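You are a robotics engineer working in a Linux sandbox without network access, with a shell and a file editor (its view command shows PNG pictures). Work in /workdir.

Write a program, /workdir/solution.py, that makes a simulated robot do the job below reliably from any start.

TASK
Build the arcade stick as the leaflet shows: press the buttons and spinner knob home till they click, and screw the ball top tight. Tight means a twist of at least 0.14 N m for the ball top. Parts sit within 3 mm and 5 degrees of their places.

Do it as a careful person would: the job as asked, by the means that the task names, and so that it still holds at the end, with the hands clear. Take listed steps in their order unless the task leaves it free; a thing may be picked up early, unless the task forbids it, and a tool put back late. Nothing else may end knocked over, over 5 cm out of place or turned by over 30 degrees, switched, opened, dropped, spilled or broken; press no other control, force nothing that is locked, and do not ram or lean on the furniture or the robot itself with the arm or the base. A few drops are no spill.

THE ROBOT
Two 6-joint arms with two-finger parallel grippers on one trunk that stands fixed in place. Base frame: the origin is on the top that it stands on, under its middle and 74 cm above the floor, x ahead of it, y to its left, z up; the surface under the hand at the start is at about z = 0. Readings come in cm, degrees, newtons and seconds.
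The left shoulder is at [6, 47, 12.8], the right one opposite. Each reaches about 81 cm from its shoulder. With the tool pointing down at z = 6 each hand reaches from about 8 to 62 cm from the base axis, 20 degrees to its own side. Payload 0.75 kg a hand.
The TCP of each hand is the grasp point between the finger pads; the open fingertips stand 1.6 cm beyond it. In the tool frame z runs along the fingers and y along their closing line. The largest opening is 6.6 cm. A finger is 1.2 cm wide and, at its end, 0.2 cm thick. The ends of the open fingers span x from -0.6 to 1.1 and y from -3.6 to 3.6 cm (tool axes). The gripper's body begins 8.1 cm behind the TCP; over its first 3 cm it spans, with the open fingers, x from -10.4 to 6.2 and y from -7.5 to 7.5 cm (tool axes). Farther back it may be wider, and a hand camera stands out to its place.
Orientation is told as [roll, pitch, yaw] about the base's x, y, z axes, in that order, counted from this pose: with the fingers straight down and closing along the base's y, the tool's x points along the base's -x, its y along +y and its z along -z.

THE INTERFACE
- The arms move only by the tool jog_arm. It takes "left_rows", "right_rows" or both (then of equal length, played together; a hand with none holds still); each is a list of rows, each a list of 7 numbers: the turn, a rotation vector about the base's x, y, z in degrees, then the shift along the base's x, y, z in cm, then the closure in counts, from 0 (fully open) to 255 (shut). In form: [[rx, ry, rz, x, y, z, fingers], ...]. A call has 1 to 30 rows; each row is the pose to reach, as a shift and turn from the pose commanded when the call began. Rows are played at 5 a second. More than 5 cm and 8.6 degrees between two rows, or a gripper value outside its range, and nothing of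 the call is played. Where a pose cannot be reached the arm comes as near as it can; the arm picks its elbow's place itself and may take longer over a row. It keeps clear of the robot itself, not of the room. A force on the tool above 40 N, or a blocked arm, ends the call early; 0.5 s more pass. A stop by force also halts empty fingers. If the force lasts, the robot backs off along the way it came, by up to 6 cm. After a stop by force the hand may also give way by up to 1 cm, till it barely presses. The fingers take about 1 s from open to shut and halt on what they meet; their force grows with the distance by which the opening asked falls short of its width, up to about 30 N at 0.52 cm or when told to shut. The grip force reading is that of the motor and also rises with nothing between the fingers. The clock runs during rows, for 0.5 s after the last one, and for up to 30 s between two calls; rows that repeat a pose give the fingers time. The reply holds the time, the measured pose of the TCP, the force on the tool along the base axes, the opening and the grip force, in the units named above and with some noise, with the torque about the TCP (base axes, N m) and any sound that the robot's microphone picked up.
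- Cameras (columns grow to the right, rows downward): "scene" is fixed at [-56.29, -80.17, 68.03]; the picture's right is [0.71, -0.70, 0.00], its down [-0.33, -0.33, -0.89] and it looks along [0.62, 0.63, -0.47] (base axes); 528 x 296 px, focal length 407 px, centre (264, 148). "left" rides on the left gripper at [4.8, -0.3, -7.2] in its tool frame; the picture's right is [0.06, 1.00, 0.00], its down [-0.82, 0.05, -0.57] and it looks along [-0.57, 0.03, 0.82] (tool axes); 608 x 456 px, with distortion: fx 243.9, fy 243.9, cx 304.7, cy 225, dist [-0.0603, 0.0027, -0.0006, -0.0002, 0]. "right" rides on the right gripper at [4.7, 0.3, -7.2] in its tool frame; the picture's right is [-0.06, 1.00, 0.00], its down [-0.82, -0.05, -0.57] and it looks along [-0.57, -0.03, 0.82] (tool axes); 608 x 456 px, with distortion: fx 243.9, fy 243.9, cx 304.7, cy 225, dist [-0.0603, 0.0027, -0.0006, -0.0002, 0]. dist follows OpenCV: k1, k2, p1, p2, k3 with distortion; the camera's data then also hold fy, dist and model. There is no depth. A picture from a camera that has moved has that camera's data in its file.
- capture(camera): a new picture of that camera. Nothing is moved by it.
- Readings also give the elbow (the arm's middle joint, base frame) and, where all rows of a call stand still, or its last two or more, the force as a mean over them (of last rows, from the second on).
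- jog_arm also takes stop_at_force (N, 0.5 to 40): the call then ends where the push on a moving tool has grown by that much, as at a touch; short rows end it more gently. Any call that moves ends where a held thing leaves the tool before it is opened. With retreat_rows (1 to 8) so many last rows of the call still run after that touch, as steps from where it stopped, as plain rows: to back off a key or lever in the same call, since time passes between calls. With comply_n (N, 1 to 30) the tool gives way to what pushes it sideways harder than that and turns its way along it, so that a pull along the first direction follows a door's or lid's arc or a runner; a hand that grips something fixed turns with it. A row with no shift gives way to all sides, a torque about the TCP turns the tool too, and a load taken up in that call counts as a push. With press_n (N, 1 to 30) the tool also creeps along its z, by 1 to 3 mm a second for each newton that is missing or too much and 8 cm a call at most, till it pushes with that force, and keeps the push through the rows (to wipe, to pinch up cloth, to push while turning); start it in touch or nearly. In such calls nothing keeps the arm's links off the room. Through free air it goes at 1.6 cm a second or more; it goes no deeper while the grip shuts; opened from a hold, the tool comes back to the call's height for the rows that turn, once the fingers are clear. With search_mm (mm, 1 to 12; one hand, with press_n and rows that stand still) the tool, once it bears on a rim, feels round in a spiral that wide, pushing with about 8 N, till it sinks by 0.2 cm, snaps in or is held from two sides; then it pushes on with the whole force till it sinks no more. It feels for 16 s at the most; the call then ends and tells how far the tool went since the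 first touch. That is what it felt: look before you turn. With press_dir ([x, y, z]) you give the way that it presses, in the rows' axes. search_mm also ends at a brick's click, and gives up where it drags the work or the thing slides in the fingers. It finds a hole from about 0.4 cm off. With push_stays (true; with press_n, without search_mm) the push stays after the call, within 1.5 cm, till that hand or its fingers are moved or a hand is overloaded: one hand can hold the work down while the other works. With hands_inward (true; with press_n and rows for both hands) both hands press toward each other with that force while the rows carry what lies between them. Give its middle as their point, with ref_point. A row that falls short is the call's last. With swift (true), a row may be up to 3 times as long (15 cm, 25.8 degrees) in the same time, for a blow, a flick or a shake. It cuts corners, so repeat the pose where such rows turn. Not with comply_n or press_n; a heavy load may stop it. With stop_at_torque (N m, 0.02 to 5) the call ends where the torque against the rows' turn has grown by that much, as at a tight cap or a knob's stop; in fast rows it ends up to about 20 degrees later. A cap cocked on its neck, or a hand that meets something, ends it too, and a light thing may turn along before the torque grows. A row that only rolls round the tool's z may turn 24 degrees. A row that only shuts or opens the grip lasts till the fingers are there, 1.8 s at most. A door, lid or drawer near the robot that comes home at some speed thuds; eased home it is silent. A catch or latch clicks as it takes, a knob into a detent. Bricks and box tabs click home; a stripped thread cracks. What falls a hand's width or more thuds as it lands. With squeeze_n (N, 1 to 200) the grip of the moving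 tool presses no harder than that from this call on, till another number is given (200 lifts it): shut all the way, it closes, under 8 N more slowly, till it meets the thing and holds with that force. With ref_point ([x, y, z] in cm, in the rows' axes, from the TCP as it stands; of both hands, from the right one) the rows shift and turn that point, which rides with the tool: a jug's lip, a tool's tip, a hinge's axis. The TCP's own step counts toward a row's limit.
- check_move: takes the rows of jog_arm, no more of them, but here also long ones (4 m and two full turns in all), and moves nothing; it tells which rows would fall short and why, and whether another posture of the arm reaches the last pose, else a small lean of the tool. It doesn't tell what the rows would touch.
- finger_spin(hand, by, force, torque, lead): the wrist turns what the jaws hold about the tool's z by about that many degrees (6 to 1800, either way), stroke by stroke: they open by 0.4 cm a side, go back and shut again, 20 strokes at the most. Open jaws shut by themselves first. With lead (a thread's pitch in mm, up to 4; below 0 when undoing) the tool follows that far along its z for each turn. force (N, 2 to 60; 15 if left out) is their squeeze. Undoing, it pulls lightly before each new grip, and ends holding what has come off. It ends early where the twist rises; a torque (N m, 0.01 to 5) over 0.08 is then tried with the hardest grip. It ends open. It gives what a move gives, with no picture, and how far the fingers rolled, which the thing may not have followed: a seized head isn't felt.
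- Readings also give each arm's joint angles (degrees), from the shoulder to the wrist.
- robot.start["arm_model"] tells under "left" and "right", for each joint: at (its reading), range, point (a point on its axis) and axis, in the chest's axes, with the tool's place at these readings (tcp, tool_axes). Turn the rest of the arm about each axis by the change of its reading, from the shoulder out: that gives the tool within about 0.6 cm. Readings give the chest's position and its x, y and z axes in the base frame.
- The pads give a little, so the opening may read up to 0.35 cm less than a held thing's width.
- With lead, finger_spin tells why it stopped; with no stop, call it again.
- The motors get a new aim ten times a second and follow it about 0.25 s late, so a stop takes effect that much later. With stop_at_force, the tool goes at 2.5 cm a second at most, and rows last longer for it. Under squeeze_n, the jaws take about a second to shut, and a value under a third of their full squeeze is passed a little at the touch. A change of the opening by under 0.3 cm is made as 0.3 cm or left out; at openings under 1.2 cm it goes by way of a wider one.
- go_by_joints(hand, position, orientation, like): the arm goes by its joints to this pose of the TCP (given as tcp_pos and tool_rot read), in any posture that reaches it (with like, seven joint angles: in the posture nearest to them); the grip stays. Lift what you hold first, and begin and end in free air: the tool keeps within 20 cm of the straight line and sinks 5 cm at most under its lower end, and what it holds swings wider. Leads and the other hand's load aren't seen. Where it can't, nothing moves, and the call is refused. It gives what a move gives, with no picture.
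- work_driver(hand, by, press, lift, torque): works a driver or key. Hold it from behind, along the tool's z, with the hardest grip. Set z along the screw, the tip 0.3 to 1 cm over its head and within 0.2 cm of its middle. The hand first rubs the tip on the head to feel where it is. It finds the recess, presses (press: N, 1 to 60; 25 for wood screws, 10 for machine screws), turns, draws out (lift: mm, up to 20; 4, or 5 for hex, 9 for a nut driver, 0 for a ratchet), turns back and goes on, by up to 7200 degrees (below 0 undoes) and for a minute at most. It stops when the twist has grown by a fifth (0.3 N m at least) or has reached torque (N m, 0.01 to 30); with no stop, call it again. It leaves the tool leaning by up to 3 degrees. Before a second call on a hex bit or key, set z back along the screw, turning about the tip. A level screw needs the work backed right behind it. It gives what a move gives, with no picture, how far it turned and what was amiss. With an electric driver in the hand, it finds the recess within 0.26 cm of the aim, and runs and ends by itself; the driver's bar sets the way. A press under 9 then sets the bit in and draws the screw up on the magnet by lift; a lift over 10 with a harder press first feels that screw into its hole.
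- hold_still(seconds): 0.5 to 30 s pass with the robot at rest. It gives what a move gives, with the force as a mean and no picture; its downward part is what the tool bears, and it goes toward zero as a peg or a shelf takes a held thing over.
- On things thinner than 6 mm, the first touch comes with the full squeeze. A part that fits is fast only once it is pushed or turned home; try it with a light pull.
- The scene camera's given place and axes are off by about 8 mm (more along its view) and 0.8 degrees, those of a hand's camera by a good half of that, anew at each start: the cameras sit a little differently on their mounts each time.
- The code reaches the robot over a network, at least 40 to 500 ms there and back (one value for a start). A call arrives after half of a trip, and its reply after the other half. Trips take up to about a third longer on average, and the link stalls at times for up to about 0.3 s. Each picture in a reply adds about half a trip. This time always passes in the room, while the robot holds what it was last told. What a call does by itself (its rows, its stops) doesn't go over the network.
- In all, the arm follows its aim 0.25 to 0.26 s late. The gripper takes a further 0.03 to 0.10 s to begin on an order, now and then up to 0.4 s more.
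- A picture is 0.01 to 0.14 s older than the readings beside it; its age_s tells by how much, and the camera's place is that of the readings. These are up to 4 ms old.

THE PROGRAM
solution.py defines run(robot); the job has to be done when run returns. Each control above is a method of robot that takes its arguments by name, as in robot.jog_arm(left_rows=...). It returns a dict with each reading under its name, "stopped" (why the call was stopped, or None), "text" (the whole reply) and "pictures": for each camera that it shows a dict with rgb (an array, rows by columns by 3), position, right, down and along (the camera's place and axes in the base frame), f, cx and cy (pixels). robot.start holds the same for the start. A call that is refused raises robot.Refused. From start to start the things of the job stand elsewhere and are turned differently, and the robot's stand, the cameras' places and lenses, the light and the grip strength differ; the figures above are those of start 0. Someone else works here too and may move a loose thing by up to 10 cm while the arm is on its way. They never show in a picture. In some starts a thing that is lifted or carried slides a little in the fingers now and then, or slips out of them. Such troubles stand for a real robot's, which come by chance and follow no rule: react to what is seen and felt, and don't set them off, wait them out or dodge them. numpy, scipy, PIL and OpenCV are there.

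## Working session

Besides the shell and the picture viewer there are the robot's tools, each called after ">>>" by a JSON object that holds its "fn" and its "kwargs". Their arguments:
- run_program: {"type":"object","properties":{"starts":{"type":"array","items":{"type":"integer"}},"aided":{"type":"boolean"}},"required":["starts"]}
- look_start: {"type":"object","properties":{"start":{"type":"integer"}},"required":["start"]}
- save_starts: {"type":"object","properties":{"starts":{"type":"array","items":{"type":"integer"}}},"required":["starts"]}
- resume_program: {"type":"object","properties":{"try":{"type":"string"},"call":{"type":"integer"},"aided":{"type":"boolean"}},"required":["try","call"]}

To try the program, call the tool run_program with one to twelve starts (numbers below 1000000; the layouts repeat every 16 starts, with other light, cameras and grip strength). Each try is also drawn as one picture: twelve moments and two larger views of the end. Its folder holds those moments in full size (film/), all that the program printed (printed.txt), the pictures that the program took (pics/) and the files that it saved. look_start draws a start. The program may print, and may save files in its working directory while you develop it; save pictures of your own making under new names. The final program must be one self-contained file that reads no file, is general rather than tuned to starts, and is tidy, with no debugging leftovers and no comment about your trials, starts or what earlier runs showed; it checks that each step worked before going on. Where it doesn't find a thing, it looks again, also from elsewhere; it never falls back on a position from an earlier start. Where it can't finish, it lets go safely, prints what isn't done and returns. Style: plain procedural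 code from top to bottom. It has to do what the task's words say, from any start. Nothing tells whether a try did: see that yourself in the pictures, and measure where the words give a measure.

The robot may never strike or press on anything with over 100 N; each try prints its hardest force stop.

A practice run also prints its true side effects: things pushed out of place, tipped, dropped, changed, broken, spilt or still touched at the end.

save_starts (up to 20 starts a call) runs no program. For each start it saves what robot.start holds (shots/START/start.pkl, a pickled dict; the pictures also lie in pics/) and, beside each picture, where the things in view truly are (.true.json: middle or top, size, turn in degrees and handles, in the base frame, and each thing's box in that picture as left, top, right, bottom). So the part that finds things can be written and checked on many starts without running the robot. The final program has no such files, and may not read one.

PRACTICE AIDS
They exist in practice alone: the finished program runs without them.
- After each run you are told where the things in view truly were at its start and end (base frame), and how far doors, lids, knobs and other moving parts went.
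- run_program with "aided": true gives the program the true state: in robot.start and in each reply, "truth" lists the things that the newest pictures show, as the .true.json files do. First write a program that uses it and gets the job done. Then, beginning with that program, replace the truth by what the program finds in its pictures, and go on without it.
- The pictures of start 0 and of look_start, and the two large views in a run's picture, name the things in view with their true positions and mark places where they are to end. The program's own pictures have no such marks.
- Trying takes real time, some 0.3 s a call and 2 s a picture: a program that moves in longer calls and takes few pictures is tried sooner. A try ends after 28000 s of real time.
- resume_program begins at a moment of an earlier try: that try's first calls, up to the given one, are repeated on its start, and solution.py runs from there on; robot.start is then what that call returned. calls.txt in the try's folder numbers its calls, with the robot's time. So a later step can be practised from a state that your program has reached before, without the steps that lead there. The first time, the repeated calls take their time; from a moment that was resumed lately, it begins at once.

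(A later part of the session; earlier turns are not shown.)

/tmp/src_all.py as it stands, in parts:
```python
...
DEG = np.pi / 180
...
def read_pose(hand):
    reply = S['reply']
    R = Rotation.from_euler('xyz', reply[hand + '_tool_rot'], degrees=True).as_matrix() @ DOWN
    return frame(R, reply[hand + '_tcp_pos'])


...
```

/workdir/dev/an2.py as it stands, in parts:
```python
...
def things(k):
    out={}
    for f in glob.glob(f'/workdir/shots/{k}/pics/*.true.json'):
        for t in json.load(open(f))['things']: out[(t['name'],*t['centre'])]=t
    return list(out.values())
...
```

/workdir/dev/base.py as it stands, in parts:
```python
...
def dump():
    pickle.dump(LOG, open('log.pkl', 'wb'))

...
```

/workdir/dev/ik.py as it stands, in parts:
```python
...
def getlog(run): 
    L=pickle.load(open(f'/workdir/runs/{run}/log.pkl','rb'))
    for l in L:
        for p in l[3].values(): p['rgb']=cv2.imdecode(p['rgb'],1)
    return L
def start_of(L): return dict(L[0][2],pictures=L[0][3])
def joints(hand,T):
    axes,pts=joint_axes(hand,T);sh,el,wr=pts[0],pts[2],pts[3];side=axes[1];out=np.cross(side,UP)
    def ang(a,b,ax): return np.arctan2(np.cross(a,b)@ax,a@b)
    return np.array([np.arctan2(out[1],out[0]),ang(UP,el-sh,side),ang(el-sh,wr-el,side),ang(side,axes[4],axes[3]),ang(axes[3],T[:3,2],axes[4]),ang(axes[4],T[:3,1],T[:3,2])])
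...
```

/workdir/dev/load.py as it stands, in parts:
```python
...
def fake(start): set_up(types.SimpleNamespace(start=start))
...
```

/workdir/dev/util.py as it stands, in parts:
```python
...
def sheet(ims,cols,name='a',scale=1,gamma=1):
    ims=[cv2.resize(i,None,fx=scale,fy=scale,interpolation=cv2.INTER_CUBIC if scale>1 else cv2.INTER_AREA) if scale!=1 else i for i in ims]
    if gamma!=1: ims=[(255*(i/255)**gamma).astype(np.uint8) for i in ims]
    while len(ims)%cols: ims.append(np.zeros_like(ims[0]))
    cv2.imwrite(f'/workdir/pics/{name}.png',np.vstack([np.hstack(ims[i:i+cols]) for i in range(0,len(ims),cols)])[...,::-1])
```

```bash
cd /workdir/dev; cat src/30_motion.py xcommon.py x8.py x9.py devlog.py mk.sh ik.py util.py
```

```text
# ---------------------------------------------------------------- moving

def call(control, **arguments):
    S['reply'] = getattr(S['robot'], control)(**arguments)
    return S['reply']


def play(hand, reads, rest=1, **options):
    """Moves through poses, given as they should read. Tells whether the arm went all the way."""
    reads = list(reads) + [reads[-1]] * rest
    for first in range(0, len(reads), 30):
        now = read_pose(hand)
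        rows = [[*map(float, rotvec(T[:3, :3] @ now[:3, :3].T) / DEG), *map(float, T[:3, 3] - now[:3, 3]),
                 S['grip'][hand]] for T in reads[first:first + 30]]
        if call('jog_arm', **{hand + '_rows': rows}, **options)['stopped']:
            return False
    return True


def line(a, b, step):
    """Poses on the straight way from a to b."""
    rotation, shift = rotvec(b[:3, :3] @ a[:3, :3].T), b[:3, 3] - a[:3, 3]
    count = int(max(norm(shift) / step, norm(rotation) / (6 * DEG))) + 1
    return [frame(turn(rotation * k) @ a[:3, :3], a[:3, 3] + shift * k) for k in np.arange(1, count + 1) / count]


def glide(hand, T, step=1.5, rest=1, **options):
    return play(hand, line(read_pose(hand), read_of(hand, T), step), rest, **options)


def counts_for(opening):
    return int(np.clip(round((6.6 - opening) * 38.4), 0, 255))


def set_grip(hand, opening, rest=4, **options):
    S['grip'][hand] = counts_for(opening)
    return play(hand, [read_pose(hand)], rest, **options)


def look(hand):
    return make_view(hand, S['robot'].capture(camera=hand)['pictures'][hand])


def bearing(hand, point):
    reach = np.asarray(point)[:2] - S['shoulder'][hand][:2]
    return np.arctan2(reach[1], reach[0])


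def attitude(yaw, tilt=0.0):
    """The tool's axes with its camera behind it as seen along yaw, the fingers pointing ahead by tilt."""
    return spin(yaw) @ turn([0, -tilt, 0]) @ DOWN


def polar(hand, T):
    """A pose as seen from the shoulder: bearing, radius, height, roll of the wrist and lean of the tool."""
    azimuth = bearing(hand, T[:3, 3])
    R = spin(-azimuth) @ T[:3, :3]
    lean = swing(-UP, R[:, 2])
    upright = lean.T @ R @ DOWN
    return np.r_[azimuth, norm((T[:3, 3] - S['shoulder'][hand])[:2]), T[2, 3],
                 np.arctan2(upright[1, 0], upright[0, 0]), rotvec(lean)[:2]]


def pose_at(hand, q):
    place = S['shoulder'][hand] * [1, 1, 0] + [q[1] * np.cos(q[0]), q[1] * np.sin(q[0]), q[2]]
    return frame(spin(q[0]) @ turn([q[4], q[5], 0]) @ spin(q[3]) @ DOWN, place)


def arc(hand, a, b):
    """Poses on the way from a to b that goes round the shoulder."""
    qa, qb = polar(hand, a), polar(hand, b)
    d = np.abs(qb - qa)
    count = int(max(norm([d[0] * max(qa[1], qb[1]), d[1], d[2]]) / 3.5,
                    (abs(qb[0] + qb[3] - qa[0] - qa[3]) + norm(d[4:]) + 0.5 * d[0]) / (7 * DEG))) + 1
    return [pose_at(hand, qa + (qb - qa) * k) for k in np.arange(1, count + 1) / count]


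def hop(h, T, z=17):
    now = tool_pose(h)
    a = frame(now[:3,:3], [*now[:2,3], max(z, now[2,3])]); b = frame(T[:3,:3], [*T[:2,3], max(z, T[2,3])])
    P = line(now, a, 3) + arc(h, a, b) + line(b, T, 2.5)
    return play(h, [read_of(h, p) for p in P])
def park(h): hop(h, pose_at(h, [0, 30, 22, 0, 0, 0]), 20)
def calibrate(h):
    see_fingers(look(h))
    if not S['case_known']:
        c = truth('case', S['robot'].start)[0]; S['x'][48:] = [*c['centre'][:2], c['yaw'] * DEG]; doubt_case(.3, .02); S['case_known'] = True
    c = case_pose()[:3, 3]; az = bearing(h, c); r = min(norm((c - S['shoulder'][h])[:2]), 50)
    for da, dr, z, roll, tilt in ((0, -2, 22, 0, 0), (-.1, 0, 18, 1.2, 0), (.1, -4, 18, -1.2, 0), (0, -4, 16, 0, -.4)):
        hop(h, pose_at(h, [az + da, r + dr, z, roll, 0, tilt])); v = look(h); say('case', see_case(v), v.get('agree'))
def settle(h, T, n=4, tol=.05, log=False):
    for k in range(n):
        e = T[:3, 3] - tool_pose(h)[:3, 3]
        if log: say('   err', np.round(e * 10, 1), np.round(rotvec(T[:3,:3] @ tool_pose(h)[:3,:3].T) / DEG, 1))
        if norm(e) < tol: break
        glide(h, T, rest=0)
def hole(place): return apply(case_pose(), [*HOLES[place], 0])
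def nudge(h, shift, rotation=(0, 0, 0), **kw):
    n = int(max(norm(shift) / .6, 0)) + 1
    return not call('jog_arm', **{h + '_rows': [[*map(float, np.array(rotation) * k / n / DEG), *map(float, np.array(shift) * k / n), S['grip'][h]] for k in range(1, n + 1)]}, **kw)['stopped']
def lower(h, T, heights, log=True):
    out = []
    for z in heights:
        now = tool_pose(h); e = T[:3, 3] + z * UP - now[:3, 3]; w = rotvec(T[:3, :3] @ now[:3, :3].T)
        e[2] = min(e[2], -.08)
        nudge(h, e, w if norm(w) > .7 * DEG else w * 0)
        out.append(np.round((tool_pose(h)[:3, 3] - T[:3, 3]) * 10, 1))
    if log: say('   lower', *out, np.round(rotvec(T[:3, :3] @ tool_pose(h)[:3, :3].T) / DEG, 1))
def rise(h, d):
    z = tool_pose(h)[2, 3] + d
    for k in range(4):
        e = z - tool_pose(h)[2, 3]
        if e < .5: break
        nudge(h, [0, 0, e + .5])
def near(name, p):
    c = sorted(truth(name), key=lambda t: norm(np.array(t['centre'][:2]) - p[:2]))
    return (c[0]['centre'], c[0]['tilt'], c[0]['yaw']) if c else None
def pick(h, xy, z, width, roll=0, tilt=0, squeeze=200):
    T = frame(attitude(bearing(h, xy) + roll, tilt), [*xy, z]); S['grip'][h] = counts_for(width)
    hop(h, raised(T, 3)); look(h); lower(h, T, (1.5, .6, .2, 0)); look(h)
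    set_grip(h, 0, 6, squeeze_n=squeeze); show(h, 'gripped'); rise(h, 3); look(h)
ALL = np.full((456, 608), 255, np.uint8)
KP = np.array([43, 265, 227, 10, 37, 10.])
def push_way(h):
    T = read_pose(h); axes, points = joint_axes(h, T)
    J = np.cross(axes, T[:3, 3] + 1.6 * T[:3, 2] - points)
    return unit(J.T @ (J @ -UP / KP))
def vpick(h, part, xy, z, width, z0=0, roll=0, tilt=0, squeeze=200):
    T = frame(attitude(bearing(h, xy) + roll, tilt), [*xy, z0 + z]); S['grip'][h] = counts_for(width)
    hop(h, raised(T, 4)); v = look(h); xy = np.array(near(part['name'], np.array(xy))[0][:2])
    P, _, sh = fit_part(v, inverse(camera_pose(v)) @ frame(None, [*xy, z0]), np.diag(np.square([.01, .01, .01, .4, .4, .15])), part, v['free'])
    P = camera_pose(v) @ P; say('seen', P[:3, 3], sh, xy)
    T = frame(attitude(bearing(h, xy) + roll, tilt), [*P[:2, 3], z0 + z]); T = T @ frame(None, [-.2, 0, 0])
    if norm(T[:2, 3] - tool_pose(h)[:2, 3]) > 1: glide(h, raised(T, 3))
    lower(h, T, (1.8, .8, .3, 0)); look(h)
    set_grip(h, 0, 6, squeeze_n=squeeze); show(h, 'gripped'); G = inverse(tool_pose(h)) @ frame(None, [*tool_pose(h)[:2, 3], z0]); G[0, 3] += .2; look(h); rise(h, 3); look(h)
    return G
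def inhand(h, part, G, sd=(.03, .03, .03, .15, .15, .08)):
    v = look(h); free = v['free'].copy(); T = inverse(mount(h)) @ G
    for _, px in hulls_of(v, T, part['kind']): paint(v['free'], px, 0)
    ok = see_case(v); T, a, sh = fit_part(v, inverse(mount(h)) @ G, np.diag(np.square(sd)), part, ALL); G2 = mount(h) @ T
    say('   inhand', ok, v.get('agree'), round(sh, 2), G[:3, 3], G2[:3, 3], G2[:3, 2], 'world', (tool_pose(h) @ G2)[:3, 3], near(part['name'], tool_pose(h)[:3, 3]))
    return G2
def tool_for(R, G, p):
    R = swing(R @ G[:3, 2], UP) @ R
    return frame(R, p - R @ G[:3, 3])
def put(h, part, G, local, depth, search=3):
    spot = lambda: apply(case_pose(), local)
    R = attitude(bearing(h, spot()))
    hop(h, raised(tool_for(R, G, spot()), 2.8)); G1 = inhand(h, part, G)
    lower(h, tool_for(R, G1, spot()), (1.6, 1)); G1 = inhand(h, part, G); T = tool_for(R, G1, spot())
    lower(h, T, (.6, .35, .25)); inhand(h, part, G); say(spot(), T[:3, 3])
    if search: play(h, [read_pose(h)], 3, press_n=4, search_mm=search); show(h, 'search')
    else:
        for d in depth: lower(h, T, (-d,)); show(h, 'down')
    look(h); say(near(part['name'], spot()))
    return R, spot()
def press(h, part, R, p, top):
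    rise(h, 2.5); set_grip(h, 0, 6); look(h); say(near(part['name'], p))
    T = frame(R, [*p[:2], top + 1.6]) @ frame(None, [-.4, 0, 0])
    lower(h, T, (1.8, .8, .3)); show(h, 'above')
    for f in (5, 10, 15, 20, 25, 30):
        play(h, [read_pose(h)], 6, press_n=f, press_dir=list(unit(push_way(h) - .5 * UP))); show(h, 'press%d' % f)
    rise(h, 4); look(h); say(near(part['name'], p))
def run(robot):
    set_up(robot)
    park('left'); h = 'right'; calibrate(h)
    for xy, col, place in (((25.9, -18.9), 'blue', ('near', 1)),):
        part = dict(kind='large', colour=col, name='large')
        G = vpick(h, part, xy, 2.9, 4.8); R, p = put(h, part, G, [*HOLES[place], 0], 1)
        set_grip(h, 3.9); press(h, part, R, p, 6.4); S['fitted'][place] = part
    park(h); h = 'left'; calibrate(h)
    part = dict(kind='small', colour='white', name='small'); place = ('back', 0)
    G = vpick(h, part, (10.9, 29.5), 2.9, 4.2); R, p = put(h, part, G, [*HOLES[place], 0], 1)
    set_grip(h, 3.3); press(h, part, R, p, 6.4); S['fitted'][place] = part
    part = dict(kind='knob', colour='grey', name='knob')
    G = vpick(h, part, (51.2, 43.3), 2.2, 4.8); R, p = put(h, part, G, [-10.5, 6.6, 1.5], 1)
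    set_grip(h, 3.9); press(h, part, R, p, 7.8)
    part = dict(kind='sleeve', colour='red', name='sleeve')
    G = vpick(h, part, (27, 23), 2.8, 3); R, p = put(h, part, G, [-9.8, -1.2, 3.6], 1)
    set_grip(h, 2.2); rise(h, 4); look(h); say(near('sleeve', p))
    part = dict(kind='washer', colour='red', name='washer')
    G = vpick(h, part, (36.9, 33.2), 1.1, 5.4, z0=2); R, p = put(h, part, G, [-9.8, -1.2, 3.6], (.7, 1.4, 2.2, 2.8), 0)
    set_grip(h, 4.6); rise(h, 5); look(h); say(near('washer', p))
    part = dict(kind='ball', colour='red', name='ball')
    look(h); hop(h, frame(attitude(bearing(h, (26.3, 28.3))), [26.3, 28.3, 12])); look(h)
    G = vpick(h, part, (26.3, 28.3), 2.3, 5); R, p = put(h, part, G, [-9.8, -1.2, 3.6], 1)
    for k in range(3):
        call('finger_spin', hand=h, by=720, force=15, torque=.2, lead=1.0); show(h, 'spin'); look(h); say(near('ball', p))
def run(robot):
    set_up(robot)
    for h in HANDS:
        q = polar(h, read_pose(h)); q[2] = max(q[2], 28); q[1] = min(q[1], 36); glide(h, pose_at(h, q), 3); hop(h, pose_at(h, [0, 30, 29, 0, 0, 0]), 28)
    for h, s in (('left', 1), ('right', -1)):
        for az, r, z, roll, tilt in ((20, 33, 29, 0, 10), (-15, 42, 29, 0, 10), (-40, 30, 29, 0, 55), (-45, 46, 29, 0, 15), (-60, 44, 29, 70, 0), (-65, 44, 29, -70, 0), (-90, 36, 27, 0, 0), (-45, 20, 27, 0, 0)):
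            hop(h, pose_at(h, [s * az * DEG, r, z, s * roll * DEG, 0, -tilt * DEG]), 27); look(h)
        hop(h, pose_at(h, [0, 30, 29, 0, 0, 0]), 28)
    robot.capture(camera='scene')
# ---- development logging (not part of the final program)
import pickle, traceback, time
LOG = []
def say(*a):
    with open('say.txt', 'a') as f: print(*a, file=f)
class Logged:
    def __init__(self, robot):
        self.robot, self.start, self.Refused, self.n = robot, robot.start, robot.Refused, 0
        self.keep('start', {}, robot.start)
    def keep(self, name, kw, r):
        pics = {c: dict(p, rgb=cv2.imencode('.png', p['rgb'])[1]) for c, p in (r.get('pictures') or {}).items()}
        LOG.append((name, kw, {k: v for k, v in r.items() if k != 'pictures'}, pics, {k: (S[k].copy() if k in S else None) for k in ('x', 'P')} if name == 'capture' else None))
    def __getattr__(self, name):
        def f(**kw):
            r = getattr(self.robot, name)(**kw); self.n += 1
            self.keep(name, kw, r)
            return r
        return f
def show(h, tag=''):
    r = S['reply']; extra = [l for l in r['text'].split('\n') if not l.startswith(('left', 'right', 'chest', 'time_s', 'truth'))]
    say(len(LOG) - 1, tag, 't', r['time_s'], np.round(tool_pose(h)[:3, 3], 2), 'F', r[h + '_contact_force'], 'M', r[h + '_moment'], 'open', r[h + '_opening'], r[h + '_gripper_force'], *[e[:170] for e in extra])
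def truth(name, src=None):
    src = src or [l for l in LOG if l[2].get('truth')][-1][2]
    return [t for t in src['truth'] if name in t['name']]
_run = run
def run(robot):
    np.set_printoptions(precision=2, suppress=True, linewidth=200)
    try: _run(Logged(robot))
    except Exception: say(traceback.format_exc()); print(traceback.format_exc()[-600:])
    pickle.dump(LOG, open('log.pkl', 'wb'))
#!/bin/bash
cd /workdir/dev; cat src/*.py "$@" devlog.py > ../solution.py; python -m py_compile ../solution.py
from load import *
def getlog(run): 
    L=pickle.load(open(f'/workdir/runs/{run}/log.pkl','rb'))
    for l in L:
        for p in l[3].values(): p['rgb']=cv2.imdecode(p['rgb'],1)
    return L
def start_of(L): return dict(L[0][2],pictures=L[0][3])
def joints(hand,T):
    axes,pts=joint_axes(hand,T);sh,el,wr=pts[0],pts[2],pts[3];side=axes[1];out=np.cross(side,UP)
    def ang(a,b,ax): return np.arctan2(np.cross(a,b)@ax,a@b)
    return np.array([np.arctan2(out[1],out[0]),ang(UP,el-sh,side),ang(el-sh,wr-el,side),ang(side,axes[4],axes[3]),ang(axes[3],T[:3,2],axes[4]),ang(axes[4],T[:3,1],T[:3,2])])
def views(run):
    L=getlog(run);fake(start_of(L));V={}
    for n,(name,kw,r,p,st) in enumerate(L):
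        if name=='capture':
            S['x'],S['P']=st['x'].copy(),st['P'].copy();h=kw['camera'];v=make_view(h,p[h]);v['x'],v['P']=st['x'].copy(),st['P'].copy();v['truth']=r.get('truth');v['reply']=S['reply'];V[n]=v
        elif name!='start' and 'time_s' in r and 'left_tcp_pos' in r: S['reply']=r
    return V
def use(v): S['x'],S['P']=v['x'].copy(),v['P'].copy();S['reply']=v['reply']
def draw(v,T,kind,size=360,w=None,extra=None):
    pts,_=outline(v,T,kind);px=project(v,apply(T,pts));c=(px.max(0)+px.min(0))/2;k=(w or 1.3)*np.ptp(px,axis=0).max()/2;s=size/2/k
    M=np.array([[s,0,size/2-s*c[0]],[0,s,size/2-s*c[1]]]);im=cv2.warpAffine(v['rgb'],M,(size,size),flags=cv2.INTER_CUBIC);im=(255*(im/255)**.65).astype(np.uint8)
    for q in px: cv2.circle(im,tuple(int(a*16) for a in M@[*q,1]),16,(0,255,0),-1,cv2.LINE_AA,4)
    if extra is not None:
        for q in extra: cv2.circle(im,tuple(int(a*16) for a in M@[*q,1]),16,(255,0,255),-1,cv2.LINE_AA,4)
    return im
def survey(run,verbose=False):
    L=getlog(run);fake(start_of(L));V=[];tr={}
    for n,(name,kw,r,p,st) in enumerate(L):
        for t in r.get('truth') or []: tr[(t['name'],*t['centre'])]=t
        if name=='capture' and kw['camera']!='scene':
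            v=make_view(kw['camera'],p[kw['camera']]);V.append(v);v['n']=n
            if len(V)%8==1: v['fingers']=see_fingers(v)
        elif 'left_tcp_pos' in r: S['reply']=r
    best=max((find_case(v)+(i,) for i,v in enumerate(V) if i%8 in(4,5)),key=lambda a:a[0])
    S['x'][48:]=best[1];doubt_case(3,.1);order=[best[2]]+[i for i in range(len(V)) if i!=best[2]]
    ok={}
    for i in order+order:
        if not ok.get(i): forget_local_error(V[i]['hand'],V[i]['read']);ok[i]=see_case(V[i])
    for h in HANDS: S['x'][SLOT[h]][18:]=0
    if verbose: print(run,round(best[0],2),''.join('x' if ok[i] else '.' for i in range(len(V))),[v['fingers'] for v in V if 'fingers' in v],S['x'][48:]*[1,1,1/DEG],[(t['centre'],t['yaw']) for t in tr.values() if 'case' in t['name'] or 'leaf' in t['name']])
    return V,list(tr.values())
import pickle,numpy as np,cv2,glob
def shots(run):
    L=pickle.load(open(f'/workdir/runs/{run}/log.pkl','rb'))
    out=[]
    for t,r,p in L:
        if t.startswith('shot'):
            c=list(p)[0]; out.append((c,r,p[c],t))
    return L[0][1],out
def sheet(ims,cols,name='a',scale=1,gamma=1):
    ims=[cv2.resize(i,None,fx=scale,fy=scale,interpolation=cv2.INTER_CUBIC if scale>1 else cv2.INTER_AREA) if scale!=1 else i for i in ims]
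    if gamma!=1: ims=[(255*(i/255)**gamma).astype(np.uint8) for i in ims]
    while len(ims)%cols: ims.append(np.zeros_like(ims[0]))
    cv2.imwrite(f'/workdir/pics/{name}.png',np.vstack([np.hstack(ims[i:i+cols]) for i in range(0,len(ims),cols)])[...,::-1])
```

```bash
cd /workdir/dev; cat load.py t8.py; ls /workdir /workdir/runs /workdir/shots /workdir/shots/* | head -80; python - <<'E'
import pickle
V,tr,S=pickle.load(open('/tmp/013_start26.pkl','rb'))
for t in tr: print({k:v for k,v in t.items() if k not in('box',)})
E
```

```text
import glob,types,sys
sys.path.insert(0,'/workdir/dev')
from util import *
np.set_printoptions(precision=2,suppress=True,linewidth=170)
SRC=''.join(open(f).read() for f in sorted(glob.glob('/workdir/dev/src/*.py')))
open('/tmp/src_all.py','w').write(SRC)
exec(compile(SRC,'/tmp/src_all.py','exec'),globals())
def fake(start): set_up(types.SimpleNamespace(start=start))
def load_start(run):
    L=pickle.load(open(f'/workdir/runs/{run}/log.pkl','rb')); s=dict(L[0][1],pictures=L[0][2]); return s
from ik import *
from scipy.optimize import minimize
for run in sorted(glob.glob('/workdir/runs/013*')):
    V,tr=survey(run.split('/')[-1],True);pickle.dump((V,tr,{k:S[k] for k in S if k!='robot'}),open('/tmp/'+run.split('/')[-1]+'.pkl','wb'))
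V,tr,s=pickle.load(open('/tmp/013_start26.pkl','rb'));S.update(s)
a,b=on_level(V[2],(np.array([[1268,32],[1140,92]])-[972,0])/.8,0);print(a,b,norm(a-b))
def leaf(p,s=10,m=0):
    u,w=np.meshgrid(np.arange(-21-m,21+m,1/s)+.5/s,np.arange(29.7+m,-m,-1/s)-.5/s)
    X=np.stack([w*np.cos(p[3]),-u,w*np.sin(p[3])],-1)@spin(p[2]).T+[p[0],p[1],0]
    return [(sample(V[i]['image'],pixels_of(V[i],X)),is_set(V[i]['free'],pixels_of(V[i],X))) for i in (2,3,4,10,11,12)]
def cost(p):
    I=leaf(p*[1,1,.05,.05],3);c=0
    for i in range(len(I)):
        for j in range(i):
            m=I[i][1]&I[j][1];c-=np.corrcoef(I[i][0][m].mean(1),I[j][0][m].mean(1))[0,1]
    return c
d=a-b;p=np.r_[(a+b)[:2]/2,(np.arctan2(d[1],d[0])-np.pi/2)/.05,63*DEG/.05];r=minimize(cost,p,method='Powell');p=r.x*[1,1,.05,.05];print(p*[1,1,1/DEG,1/DEG],r.fun/15)
I=leaf(p,15,3);ims=[(im*m[...,None]).astype(np.uint8) for im,m in I]
for im in ims: cv2.rectangle(im,(45,45),(45+630,45+445),(0,255,0))
sheet([ims[k] for k in (0,1,3,5)],2,gamma=.8)
/workdir:
__pycache__
dev
pics
runs
shots
solution.py
start0

/workdir/runs:
002_start6
003_start0
004_start0
004_start13
004_start2
004_start6
005_start0
005_start13
005_start14
006_start0
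007_start0
007_start5
008_start5
009_start0
010_start0
011_start0
012_start0
013_start17
013_start19
013_start20
013_start23
013_start25
013_start26
013_start29
013_start30

/workdir/shots:
0
1
10
11
12
13
14
15
2
3
4
5
6
7
8
9

/workdir/shots/0:
pics
start.pkl

/workdir/shots/1:
pics
start.pkl

/workdir/shots/10:
pics
start.pkl

/workdir/shots/11:
pics
start.pkl

/workdir/shots/12:
pics
start.pkl

/workdir/shots/13:
pics
start.pkl

/workdir/shots/14:
pics
{'name': 'arcade stick case', 'centre': [23.7, 1.2, 4.6], 'size': [32.4, 20.4, 9.1], 'yaw': 108.0, 'tilt': 0, 'foot_top_z': [0.0, 9.1]}
{'name': 'shaft sleeve', 'centre': [43.2, 26.0, 1.3], 'size': [1.3, 1.3, 2.6], 'yaw': -133.0, 'tilt': 0, 'foot_top_z': [0.0, 2.6]}
{'name': 'dust washer', 'centre': [42.6, 41.7, 2.1], 'size': [3.8, 3.8, 0.2], 'yaw': -97.0, 'tilt': 0, 'foot_top_z': [2.0, 2.2]}
{'name': 'large arcade button', 'centre': [21.8, -38.7, 1.2], 'size': [3.3, 3.3, 2.5], 'yaw': -68.0, 'tilt': 0, 'foot_top_z': [0.0, 2.5]}
{'name': 'large arcade button', 'centre': [27.9, -24.2, 1.2], 'size': [3.3, 3.3, 2.5], 'yaw': 1.0, 'tilt': 0, 'foot_top_z': [0.0, 2.5]}
{'name': 'large arcade button', 'centre': [54.7, -30.9, 1.2], 'size': [3.3, 3.3, 2.5], 'yaw': 38.0, 'tilt': 0, 'foot_top_z': [0.0, 2.5]}
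{'name': 'large arcade button', 'centre': [46.2, -20.8, 1.2], 'size': [3.3, 3.3, 2.5], 'yaw': 68.0, 'tilt': 0, 'foot_top_z': [0.0, 2.5]}
{'name': 'large arcade button', 'centre': [45.0, 11.3, 1.2], 'size': [3.3, 3.3, 2.5], 'yaw': 168.0, 'tilt': 0, 'foot_top_z': [0.0, 2.5]}
{'name': 'large arcade button', 'centre': [43.3, -5.8, 1.2], 'size': [3.3, 3.3, 2.5], 'yaw': 159.0, 'tilt': 0, 'foot_top_z': [0.0, 2.5]}
{'name': 'large arcade button', 'centre': [35.6, -23.9, 1.2], 'size': [3.3, 3.3, 2.5], 'yaw': -158.0, 'tilt': 0, 'foot_top_z': [0.0, 2.5]}
{'name': 'large arcade button', 'centre': [17.2, -22.9, 1.2], 'size': [3.3, 3.3, 2.5], 'yaw': -71.0, 'tilt': 0, 'foot_top_z': [0.0, 2.5]}
{'name': 'small arcade button', 'centre': [31.8, 28.9, 1.2], 'size': [2.7, 2.7, 2.5], 'yaw': 70.0, 'tilt': 0, 'foot_top_z': [0.0, 2.5]}
{'name': 'small arcade button', 'centre': [18.0, 30.1, 1.2], 'size': [2.7, 2.7, 2.5], 'yaw': 69.0, 'tilt': 0, 'foot_top_z': [0.0, 2.5]}
{'name': 'small arcade button', 'centre': [46.0, 21.1, 1.2], 'size': [2.7, 2.7, 2.5], 'yaw': 156.0, 'tilt': 0, 'foot_top_z': [0.0, 2.5]}
{'name': 'spinner knob', 'centre': [26.7, 51.0, 0.9], 'size': [3.2, 3.2, 1.8], 'yaw': 132.0, 'tilt': 0, 'foot_top_z': [0.0, 1.8]}
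{'name': 'ball top', 'centre': [32.5, 33.1, 1.7], 'size': [3.5, 3.5, 3.3], 'yaw': -23.0, 'tilt': 151, 'foot_top_z': [-0.8, 4.2]}
{'name': 'small arcade button', 'centre': [57.8, 33.3, 1.2], 'size': [2.7, 2.7, 2.5], 'yaw': -3.0, 'tilt': 0, 'foot_top_z': [0.0, 2.5]}
```

View /workdir/start0/pics/000_scene.png

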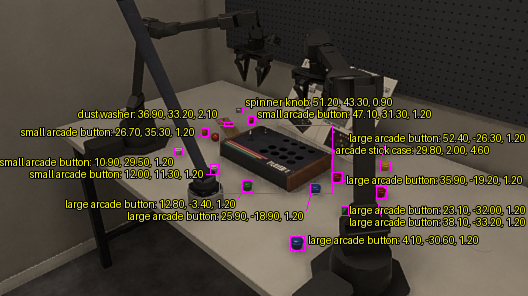

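```bash
cd /workdir/dev; ls /workdir/shots/3/pics; cat > lay.py <<'E'
import json,glob,pickle,numpy as np,cv2
LAY={}
for k in range(16):
    tr={}
    for f in glob.glob(f'/workdir/shots/{k}/pics/*.true.json'):
        d=json.load(open(f)); d=d if isinstance(d,list) else d.get('things',d)
        for t in d: tr[(t['name'],*t['centre'])]=t
    LAY[k]=list(tr.values())
for f in glob.glob('/tmp/013_start*.pkl'):
    k=int(f.split('start')[1].split('.')[0])%16
    V,tr,S=pickle.load(open(f,'rb'))
    for t in tr:
        if not any(t['name']==u['name'] and np.hypot(*(np.array(t['centre'][:2])-u['centre'][:2]))<1 for u in LAY[k]): LAY[k].append(t)
pickle.dump(LAY,open('/tmp/lay.pkl','wb'))
ims=[]
for k in range(16):
    s=3;im=np.full((85*s,130*s,3),255,np.uint8)
    P=lambda x,y:(int((65-y)*s),int((75-x)*s))
    for sy in(47,-47): cv2.circle(im,P(6,sy),10*s,(120,120,120),1);cv2.circle(im,P(6,sy),57*s,(200,200,200),1)
    cv2.circle(im,P(0,0),14,(120,120,120),1)
    for t in LAY[k]:
        n=t['name'];c=t['centre']
        if 'case' in n or 'leaf' in n or t['size'][0]>5:
            a=np.radians(t['yaw']);R=np.array([[np.cos(a),-np.sin(a)],[np.sin(a),np.cos(a)]])
            q=np.array([[1,1],[1,-1],[-1,-1],[-1,1]])*t['size'][:2]/2@R.T+c[:2]
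            cv2.polylines(im,[np.array([P(*p) for p in q])],True,(0,0,0),1)
            if 'case' in n:
                cv2.circle(im,P(*(R@[-9.8,-1.2]+c[:2])),3,(0,0,255),-1);cv2.circle(im,P(*(R@[-10.5,6.6]+c[:2])),3,(0,0,0),-1)
        else:
            col={'large':(255,0,0),'small':(0,160,255),'spinner':(80,80,80),'ball':(0,0,255),'shaft':(255,0,255),'dust':(0,160,0)}[n.split()[0]]
            cv2.circle(im,P(*c[:2]),int(t['size'][0]/2*s),col,-1)
    cv2.putText(im,f'{k} n={len(LAY[k])}',(3,12),0,.45,(0,0,0));cv2.rectangle(im,(0,0),(im.shape[1]-1,im.shape[0]-1),(0,0,0));ims.append(im)
cv2.imwrite('/workdir/pics/a.png',np.vstack([np.hstack(ims[i:i+4]) for i in range(0,16,4)]))
print(set(t['name'] for k in LAY for t in LAY[k]))
print([(k,t['tilt']) for k in LAY for t in LAY[k] if t['tilt']>3 and 'leaf' not in t['name']])
E
python lay.py
```

```text
000_left.json
000_left.png
000_left.true.json
000_right.json
000_right.png
000_right.true.json
000_scene.json
000_scene.png
000_scene.true.json
{'arcade stick case', 'leaflet', 'large arcade button', 'dust washer', 'small arcade button', 'shaft sleeve', 'peg board', 'ball top', 'spinner knob'}
[(10, 151)]
```

View /workdir/pics/a.png

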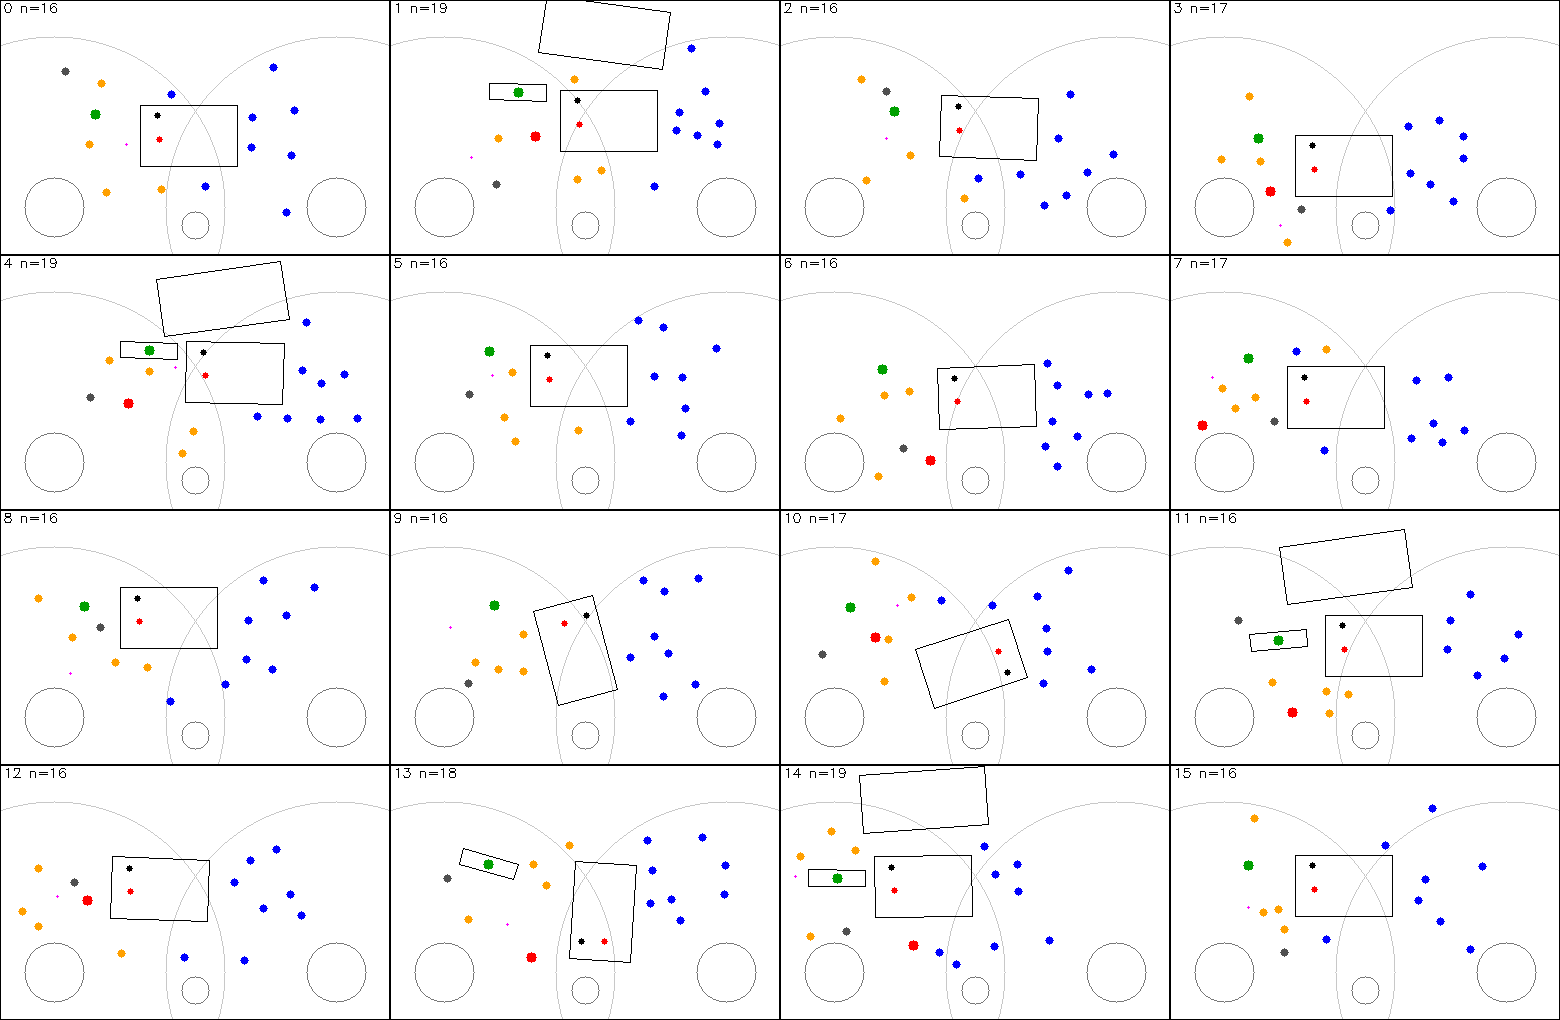

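```bash
cd /workdir/dev; cat > t9.py <<'E'
from ik import *
ims=[]
for n,i in ((17,1),(19,0),(20,3),(23,1),(25,1),(26,1),(29,1),(30,0),(19,7)):
    V,tr,s=pickle.load(open(f'/tmp/013_start{n}.pkl','rb'));ims.append(V[i]['rgb'].copy())
sheet(ims,3,scale=.85)
E
python t9.py
```

```text
(no output)
```

View /workdir/pics/a.png

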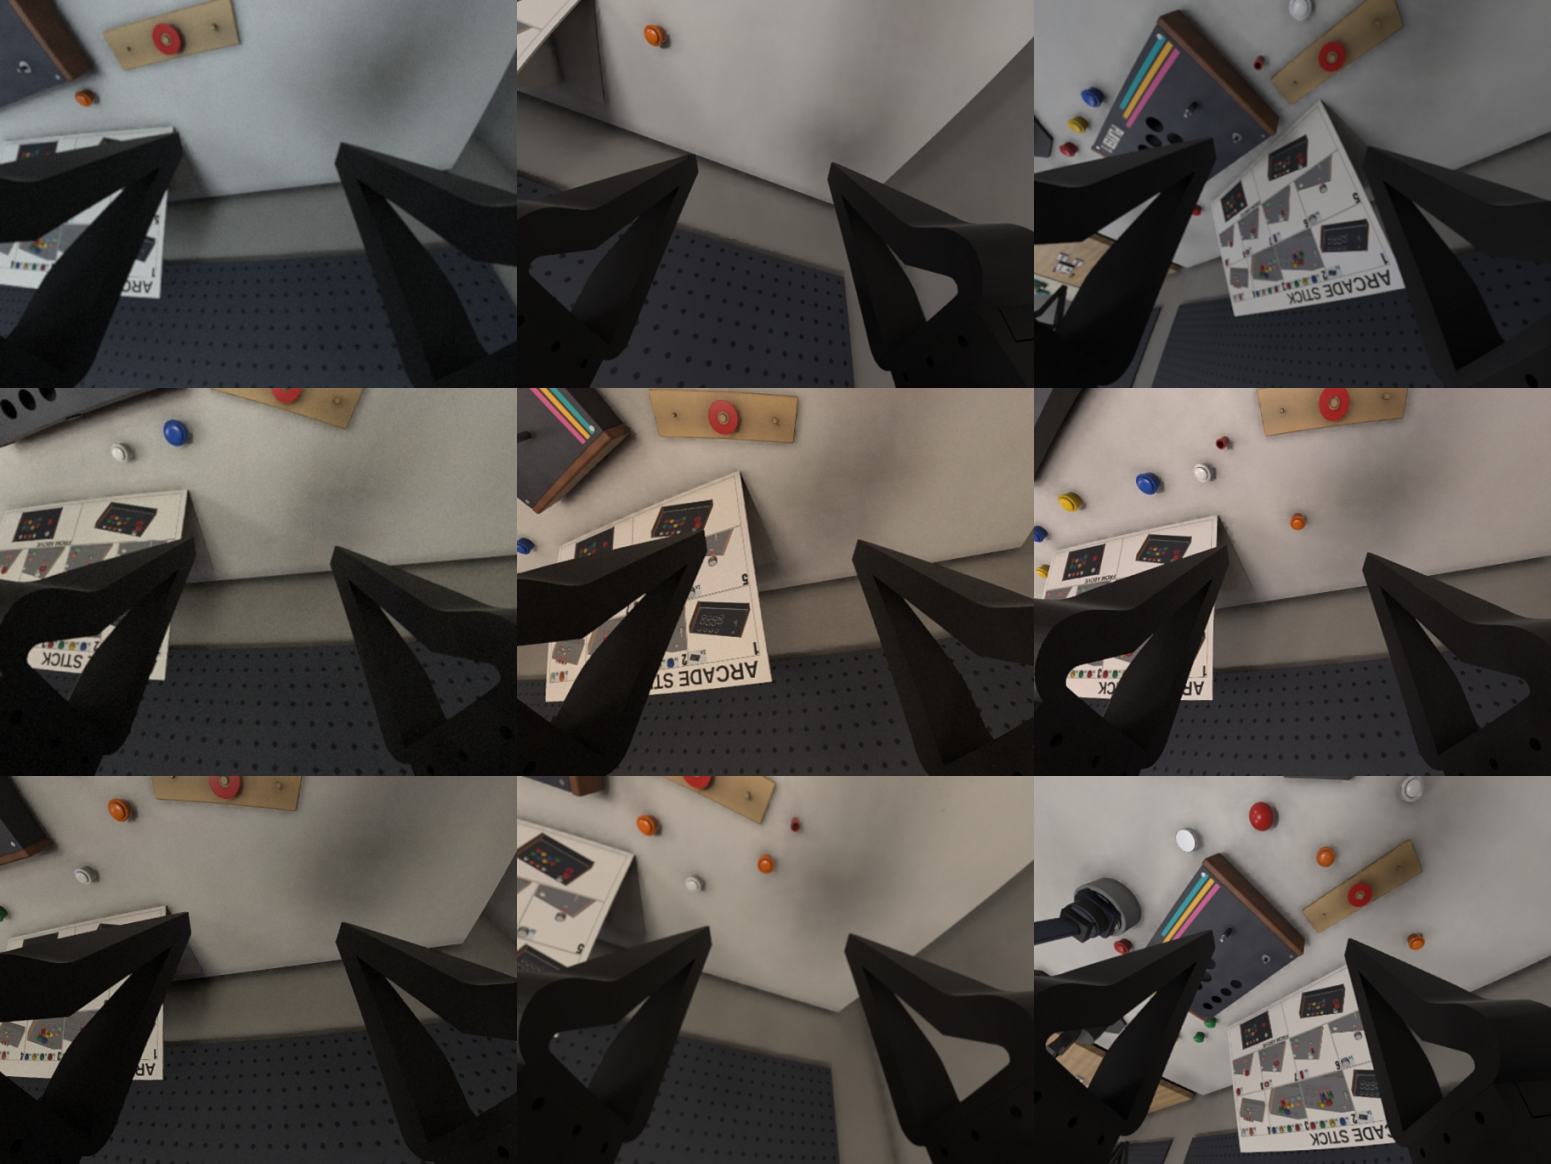

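```bash
cd /workdir/dev; cat > t10.py <<'E'
from ik import *
L=getlog('013_start26');fake(start_of(L));st=start_of(L)
print({k:v for k,v in st['arm_model']['left'].items() if k in('at','range','axis')})
for n,(name,kw,r,p,s) in enumerate(L[:16]):
    if 'left_tcp_pos' in r:
        S['reply']=r;print(r['left_joint angles'],joints('left',read_pose('left'))/DEG)
print([t for t in pickle.load(open('/tmp/lay.pkl','rb'))[1] if 'board' in t['name'] or 'leaf' in t['name'] or 'washer' in t['name']])
E
python t10.py; cat /workdir/runs/011_start0/say.txt | cut -c1-260 | tail -32
```

```text
{'at': [52.28, 17.85, 0.0, 64.42, 0.0, 98.54, 52.03], 'range': [[-175.0, 175.0], [-104.0, 70.0], [0.0, 0.0], [2.0, 178.0], [-175.0, 175.0], [-105.0, 126.0], [-175.0, 175.0]], 'axis': [[0.0, 0.0, -1.0], [0.7911, 0.6117, 0.0], [0.0, 0.0, 0.0], [0.7911, 0.6117, 0.0], [-0.6062, 0.7839, -0.1345], [0.7911, 0.6117, 0.0], [0.0086, -0.0112, 0.9999]]}
[52.3, 17.9, 0.0, 64.4, 0.0, 98.5, 52.0] [-52.25  29.07  53.14  -0.03  98.57 -52.05]
[52.4, 2.4, 0.0, 77.6, 0.0, 101.0, 52.2] [-52.45  13.68  66.29   0.02 101.04 -52.24]
[-1.4, -9.4, 0.0, 87.8, 1.0, 102.1, -1.2] [  1.33   1.79  76.49  -0.91 102.04   1.14]
[-1.4, -9.5, 0.0, 87.8, 1.0, 102.1, -1.2] [  1.4    1.75  76.55  -1.01 102.02   1.19]
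[-1.4, -9.5, 0.0, 87.9, 1.0, 102.1, -1.2] [  1.4    1.73  76.58  -1.01 102.1    1.18]
[-20.4, -11.6, 0.0, 91.8, 0.1, 90.1, -0.7] [20.34 -0.37 80.55 -0.11 90.01  0.63]
[15.0, 6.0, 0.0, 71.4, 0.1, 92.1, 0.5] [-15.02  17.27  60.17  -0.1   92.07  -0.52]
[39.3, -43.6, 0.0, 129.5, 0.8, 39.2, -1.2] [-39.44 -32.33 118.25  -0.65  39.19   1.  ]
[45.1, 10.8, 0.0, 65.8, 0.0, 88.3, 0.1] [-45.12  22.09  54.51   0.06  88.3   -0.22]
[60.2, 20.9, 0.0, 48.8, -0.8, 111.0, 69.7] [-60.16  32.17  37.53   0.83 110.97 -69.77]
[64.7, 21.7, 0.0, 48.0, 0.8, 112.0, -69.9] [-64.77  32.96  36.78  -0.76 111.92  69.86]
[{'name': 'dust washer', 'centre': [44.3, 22.3, 2.1], 'size': [3.8, 3.8, 0.2], 'yaw': -92.0, 'tilt': 0, 'foot_top_z': [2.0, 2.2], 'box': [126, 113, 154, 141]}, {'name': 'peg board', 'centre': [44.3, 22.3, 1.2], 'size': [19.0, 5.4, 2.4], 'yaw': -92.0, 'tilt': 0, 'foot_top_z': [0.0, 2.4], 'box': [78, 97, 211, 149]}, {'name': 'leaflet', 'centre': [64.2, -6.5, 13.3], 'size': [42.0, 19.3, 26.5], 'yaw': -98.0, 'tilt': 0, 'foot_top_z': [0.0, 26.5]}]
   lower [ 0.7 -0.  16.3] [ 0.3 -0.2  9.9] [0.  0.2 0.2]
   inhand True (206, 206) 0.98 [0.2  0.   1.01] [ 0.27 -0.01  1.14] [-0.02 -0.01 -1.  ] world [28.65 11.82 10.1 ] ([28.6, 11.8, 10.3], 1, -146.0)
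   lower [-0.5  0.5  6.4] [-0.  -0.6  3.1] [-0.2  0.   1.8] [-0.4  0.   0.2]
   inhand True (199, 199) 0.98 [0.2  0.   1.01] [ 0.26 -0.02  1.14] [-0.02 -0.01 -1.  ] world [28.57 11.83  9.29] ([28.6, 11.8, 9.5], 1, -146.0)
[28.6  11.82  9.1 ] [28.75 11.63 10.24]
   lower [-0.3 -0.2 -6.3] [-0.3  0.1  0.2]
184 down t 284.1 [28.73 11.6   9.61] F [0.8, -0.6, 1.5] M [0.04, 0.04, 0.0] open 3.65 29.9
   lower [ -0.5  -0.  -14.4] [-0.3  0.1  0.1]
185 down t 285.1 [28.7  11.62  8.8 ] F [0.9, -0.9, 1.0] M [0.08, 0.08, 0.01] open 3.65 30.0
   lower [ -0.7   0.4 -22.4] [-0.4 -0.   0.2]
186 down t 286.2 [28.69 11.66  8.01] F [-0.7, 0.8, 0.5] M [0.11, 0.02, 0.02] open 3.65 29.7
   lower [ -0.   -0.4 -27.8] [-0.3  0.   0.2]
187 down t 287.0 [28.75 11.58  7.47] F [0.9, -0.5, 1.8] M [0.09, 0.01, 0.02] open 3.65 30.0
([28.6, 11.7, 6.5], 1, -146.0)
([28.6, 11.8, 5.7], 0, -146.0)
seen [26.38 28.27 -0.39] 0.9565217391304348 [26.3 28.3]
   lower [ 0.7  0.2 18.5] [1.  0.  8.5] [-0.4  0.1  3.7] [-0.8 -0.4 -0.7] [ 0.3 -0.   0.1]
203 gripped t 306.2 [26.39 28.05  2.15] F [0.1, 0.6, 3.2] M [-0.06, -0.02, 0.01] open 3.27 29.7
   inhand True (225, 225) 0.83 [ 0.21 -0.    2.15] [ 0.37 -0.    2.16] [ 0.01  0.   -1.  ] world [28.96 11.56 12.52] ([28.9, 11.5, 14.2], 1, 74.0)
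   lower [ 0.8  1.1 16.1] [0.3 0.3 9.3] [ 0.1  0.2 -0. ]
   inhand True (210, 210) 0.82 [ 0.21 -0.    2.15] [0.37 0.   2.15] [ 0.01  0.   -1.  ] world [28.65 11.86 10.03] ([28.6, 11.8, 11.6], 1, 74.0)
   lower [0.2 0.5 6.4] [-0.4 -0.7  3.5] [-0.5 -0.7  2.6] [ 0.2  0.2 -0. ]
   inhand True (205, 205) 0.81 [ 0.21 -0.    2.15] [0.37 0.   2.16] [ 0.01  0.   -1.  ] world [28.54 11.74  9.36] ([28.5, 11.7, 10.9], 1, 74.0)
[28.6  11.82  9.1 ] [28.8  11.49 11.25]
216 search t 336.1 [28.84 11.6  10.77] F [1.2, -2.3, 4.8] M [0.08, 0.14, 0.0] open 3.27 30.0 the left tool went since the first touch: [0.04, 0.02, -0.01]
([28.6, 11.8, 10.3], 0, 75.0)
218 spin t 389.4 [28.55 11.88  9.82] F [1.3, -1.3, 0.8] M [0.06, -0.02, -0.01] open 5.09 0.0 fingers rolled: 720.0 strokes: 6
([28.6, 11.8, 10.1], 0, 79.0)
220 spin t 443.2 [28.45 11.96  9.25] F [0.3, 0.6, -0.7] M [-0.06, -0.03, -0.01] open 4.64 0.0 fingers rolled: 720.0 strokes: 6
([28.6, 11.8, 9.9], 0, 82.0)
222 spin t 456.9 [28.5  11.97  9.28] F [-0.2, 0.3, 0.7] M [-0.01, -0.01, -0.03] open 4.52 0.0 fingers rolled: 8.0 strokes: 2 stopped: the twist at the wrist rose to the torque asked for
([28.6, 11.8, 9.9], 0, 62.0)
```

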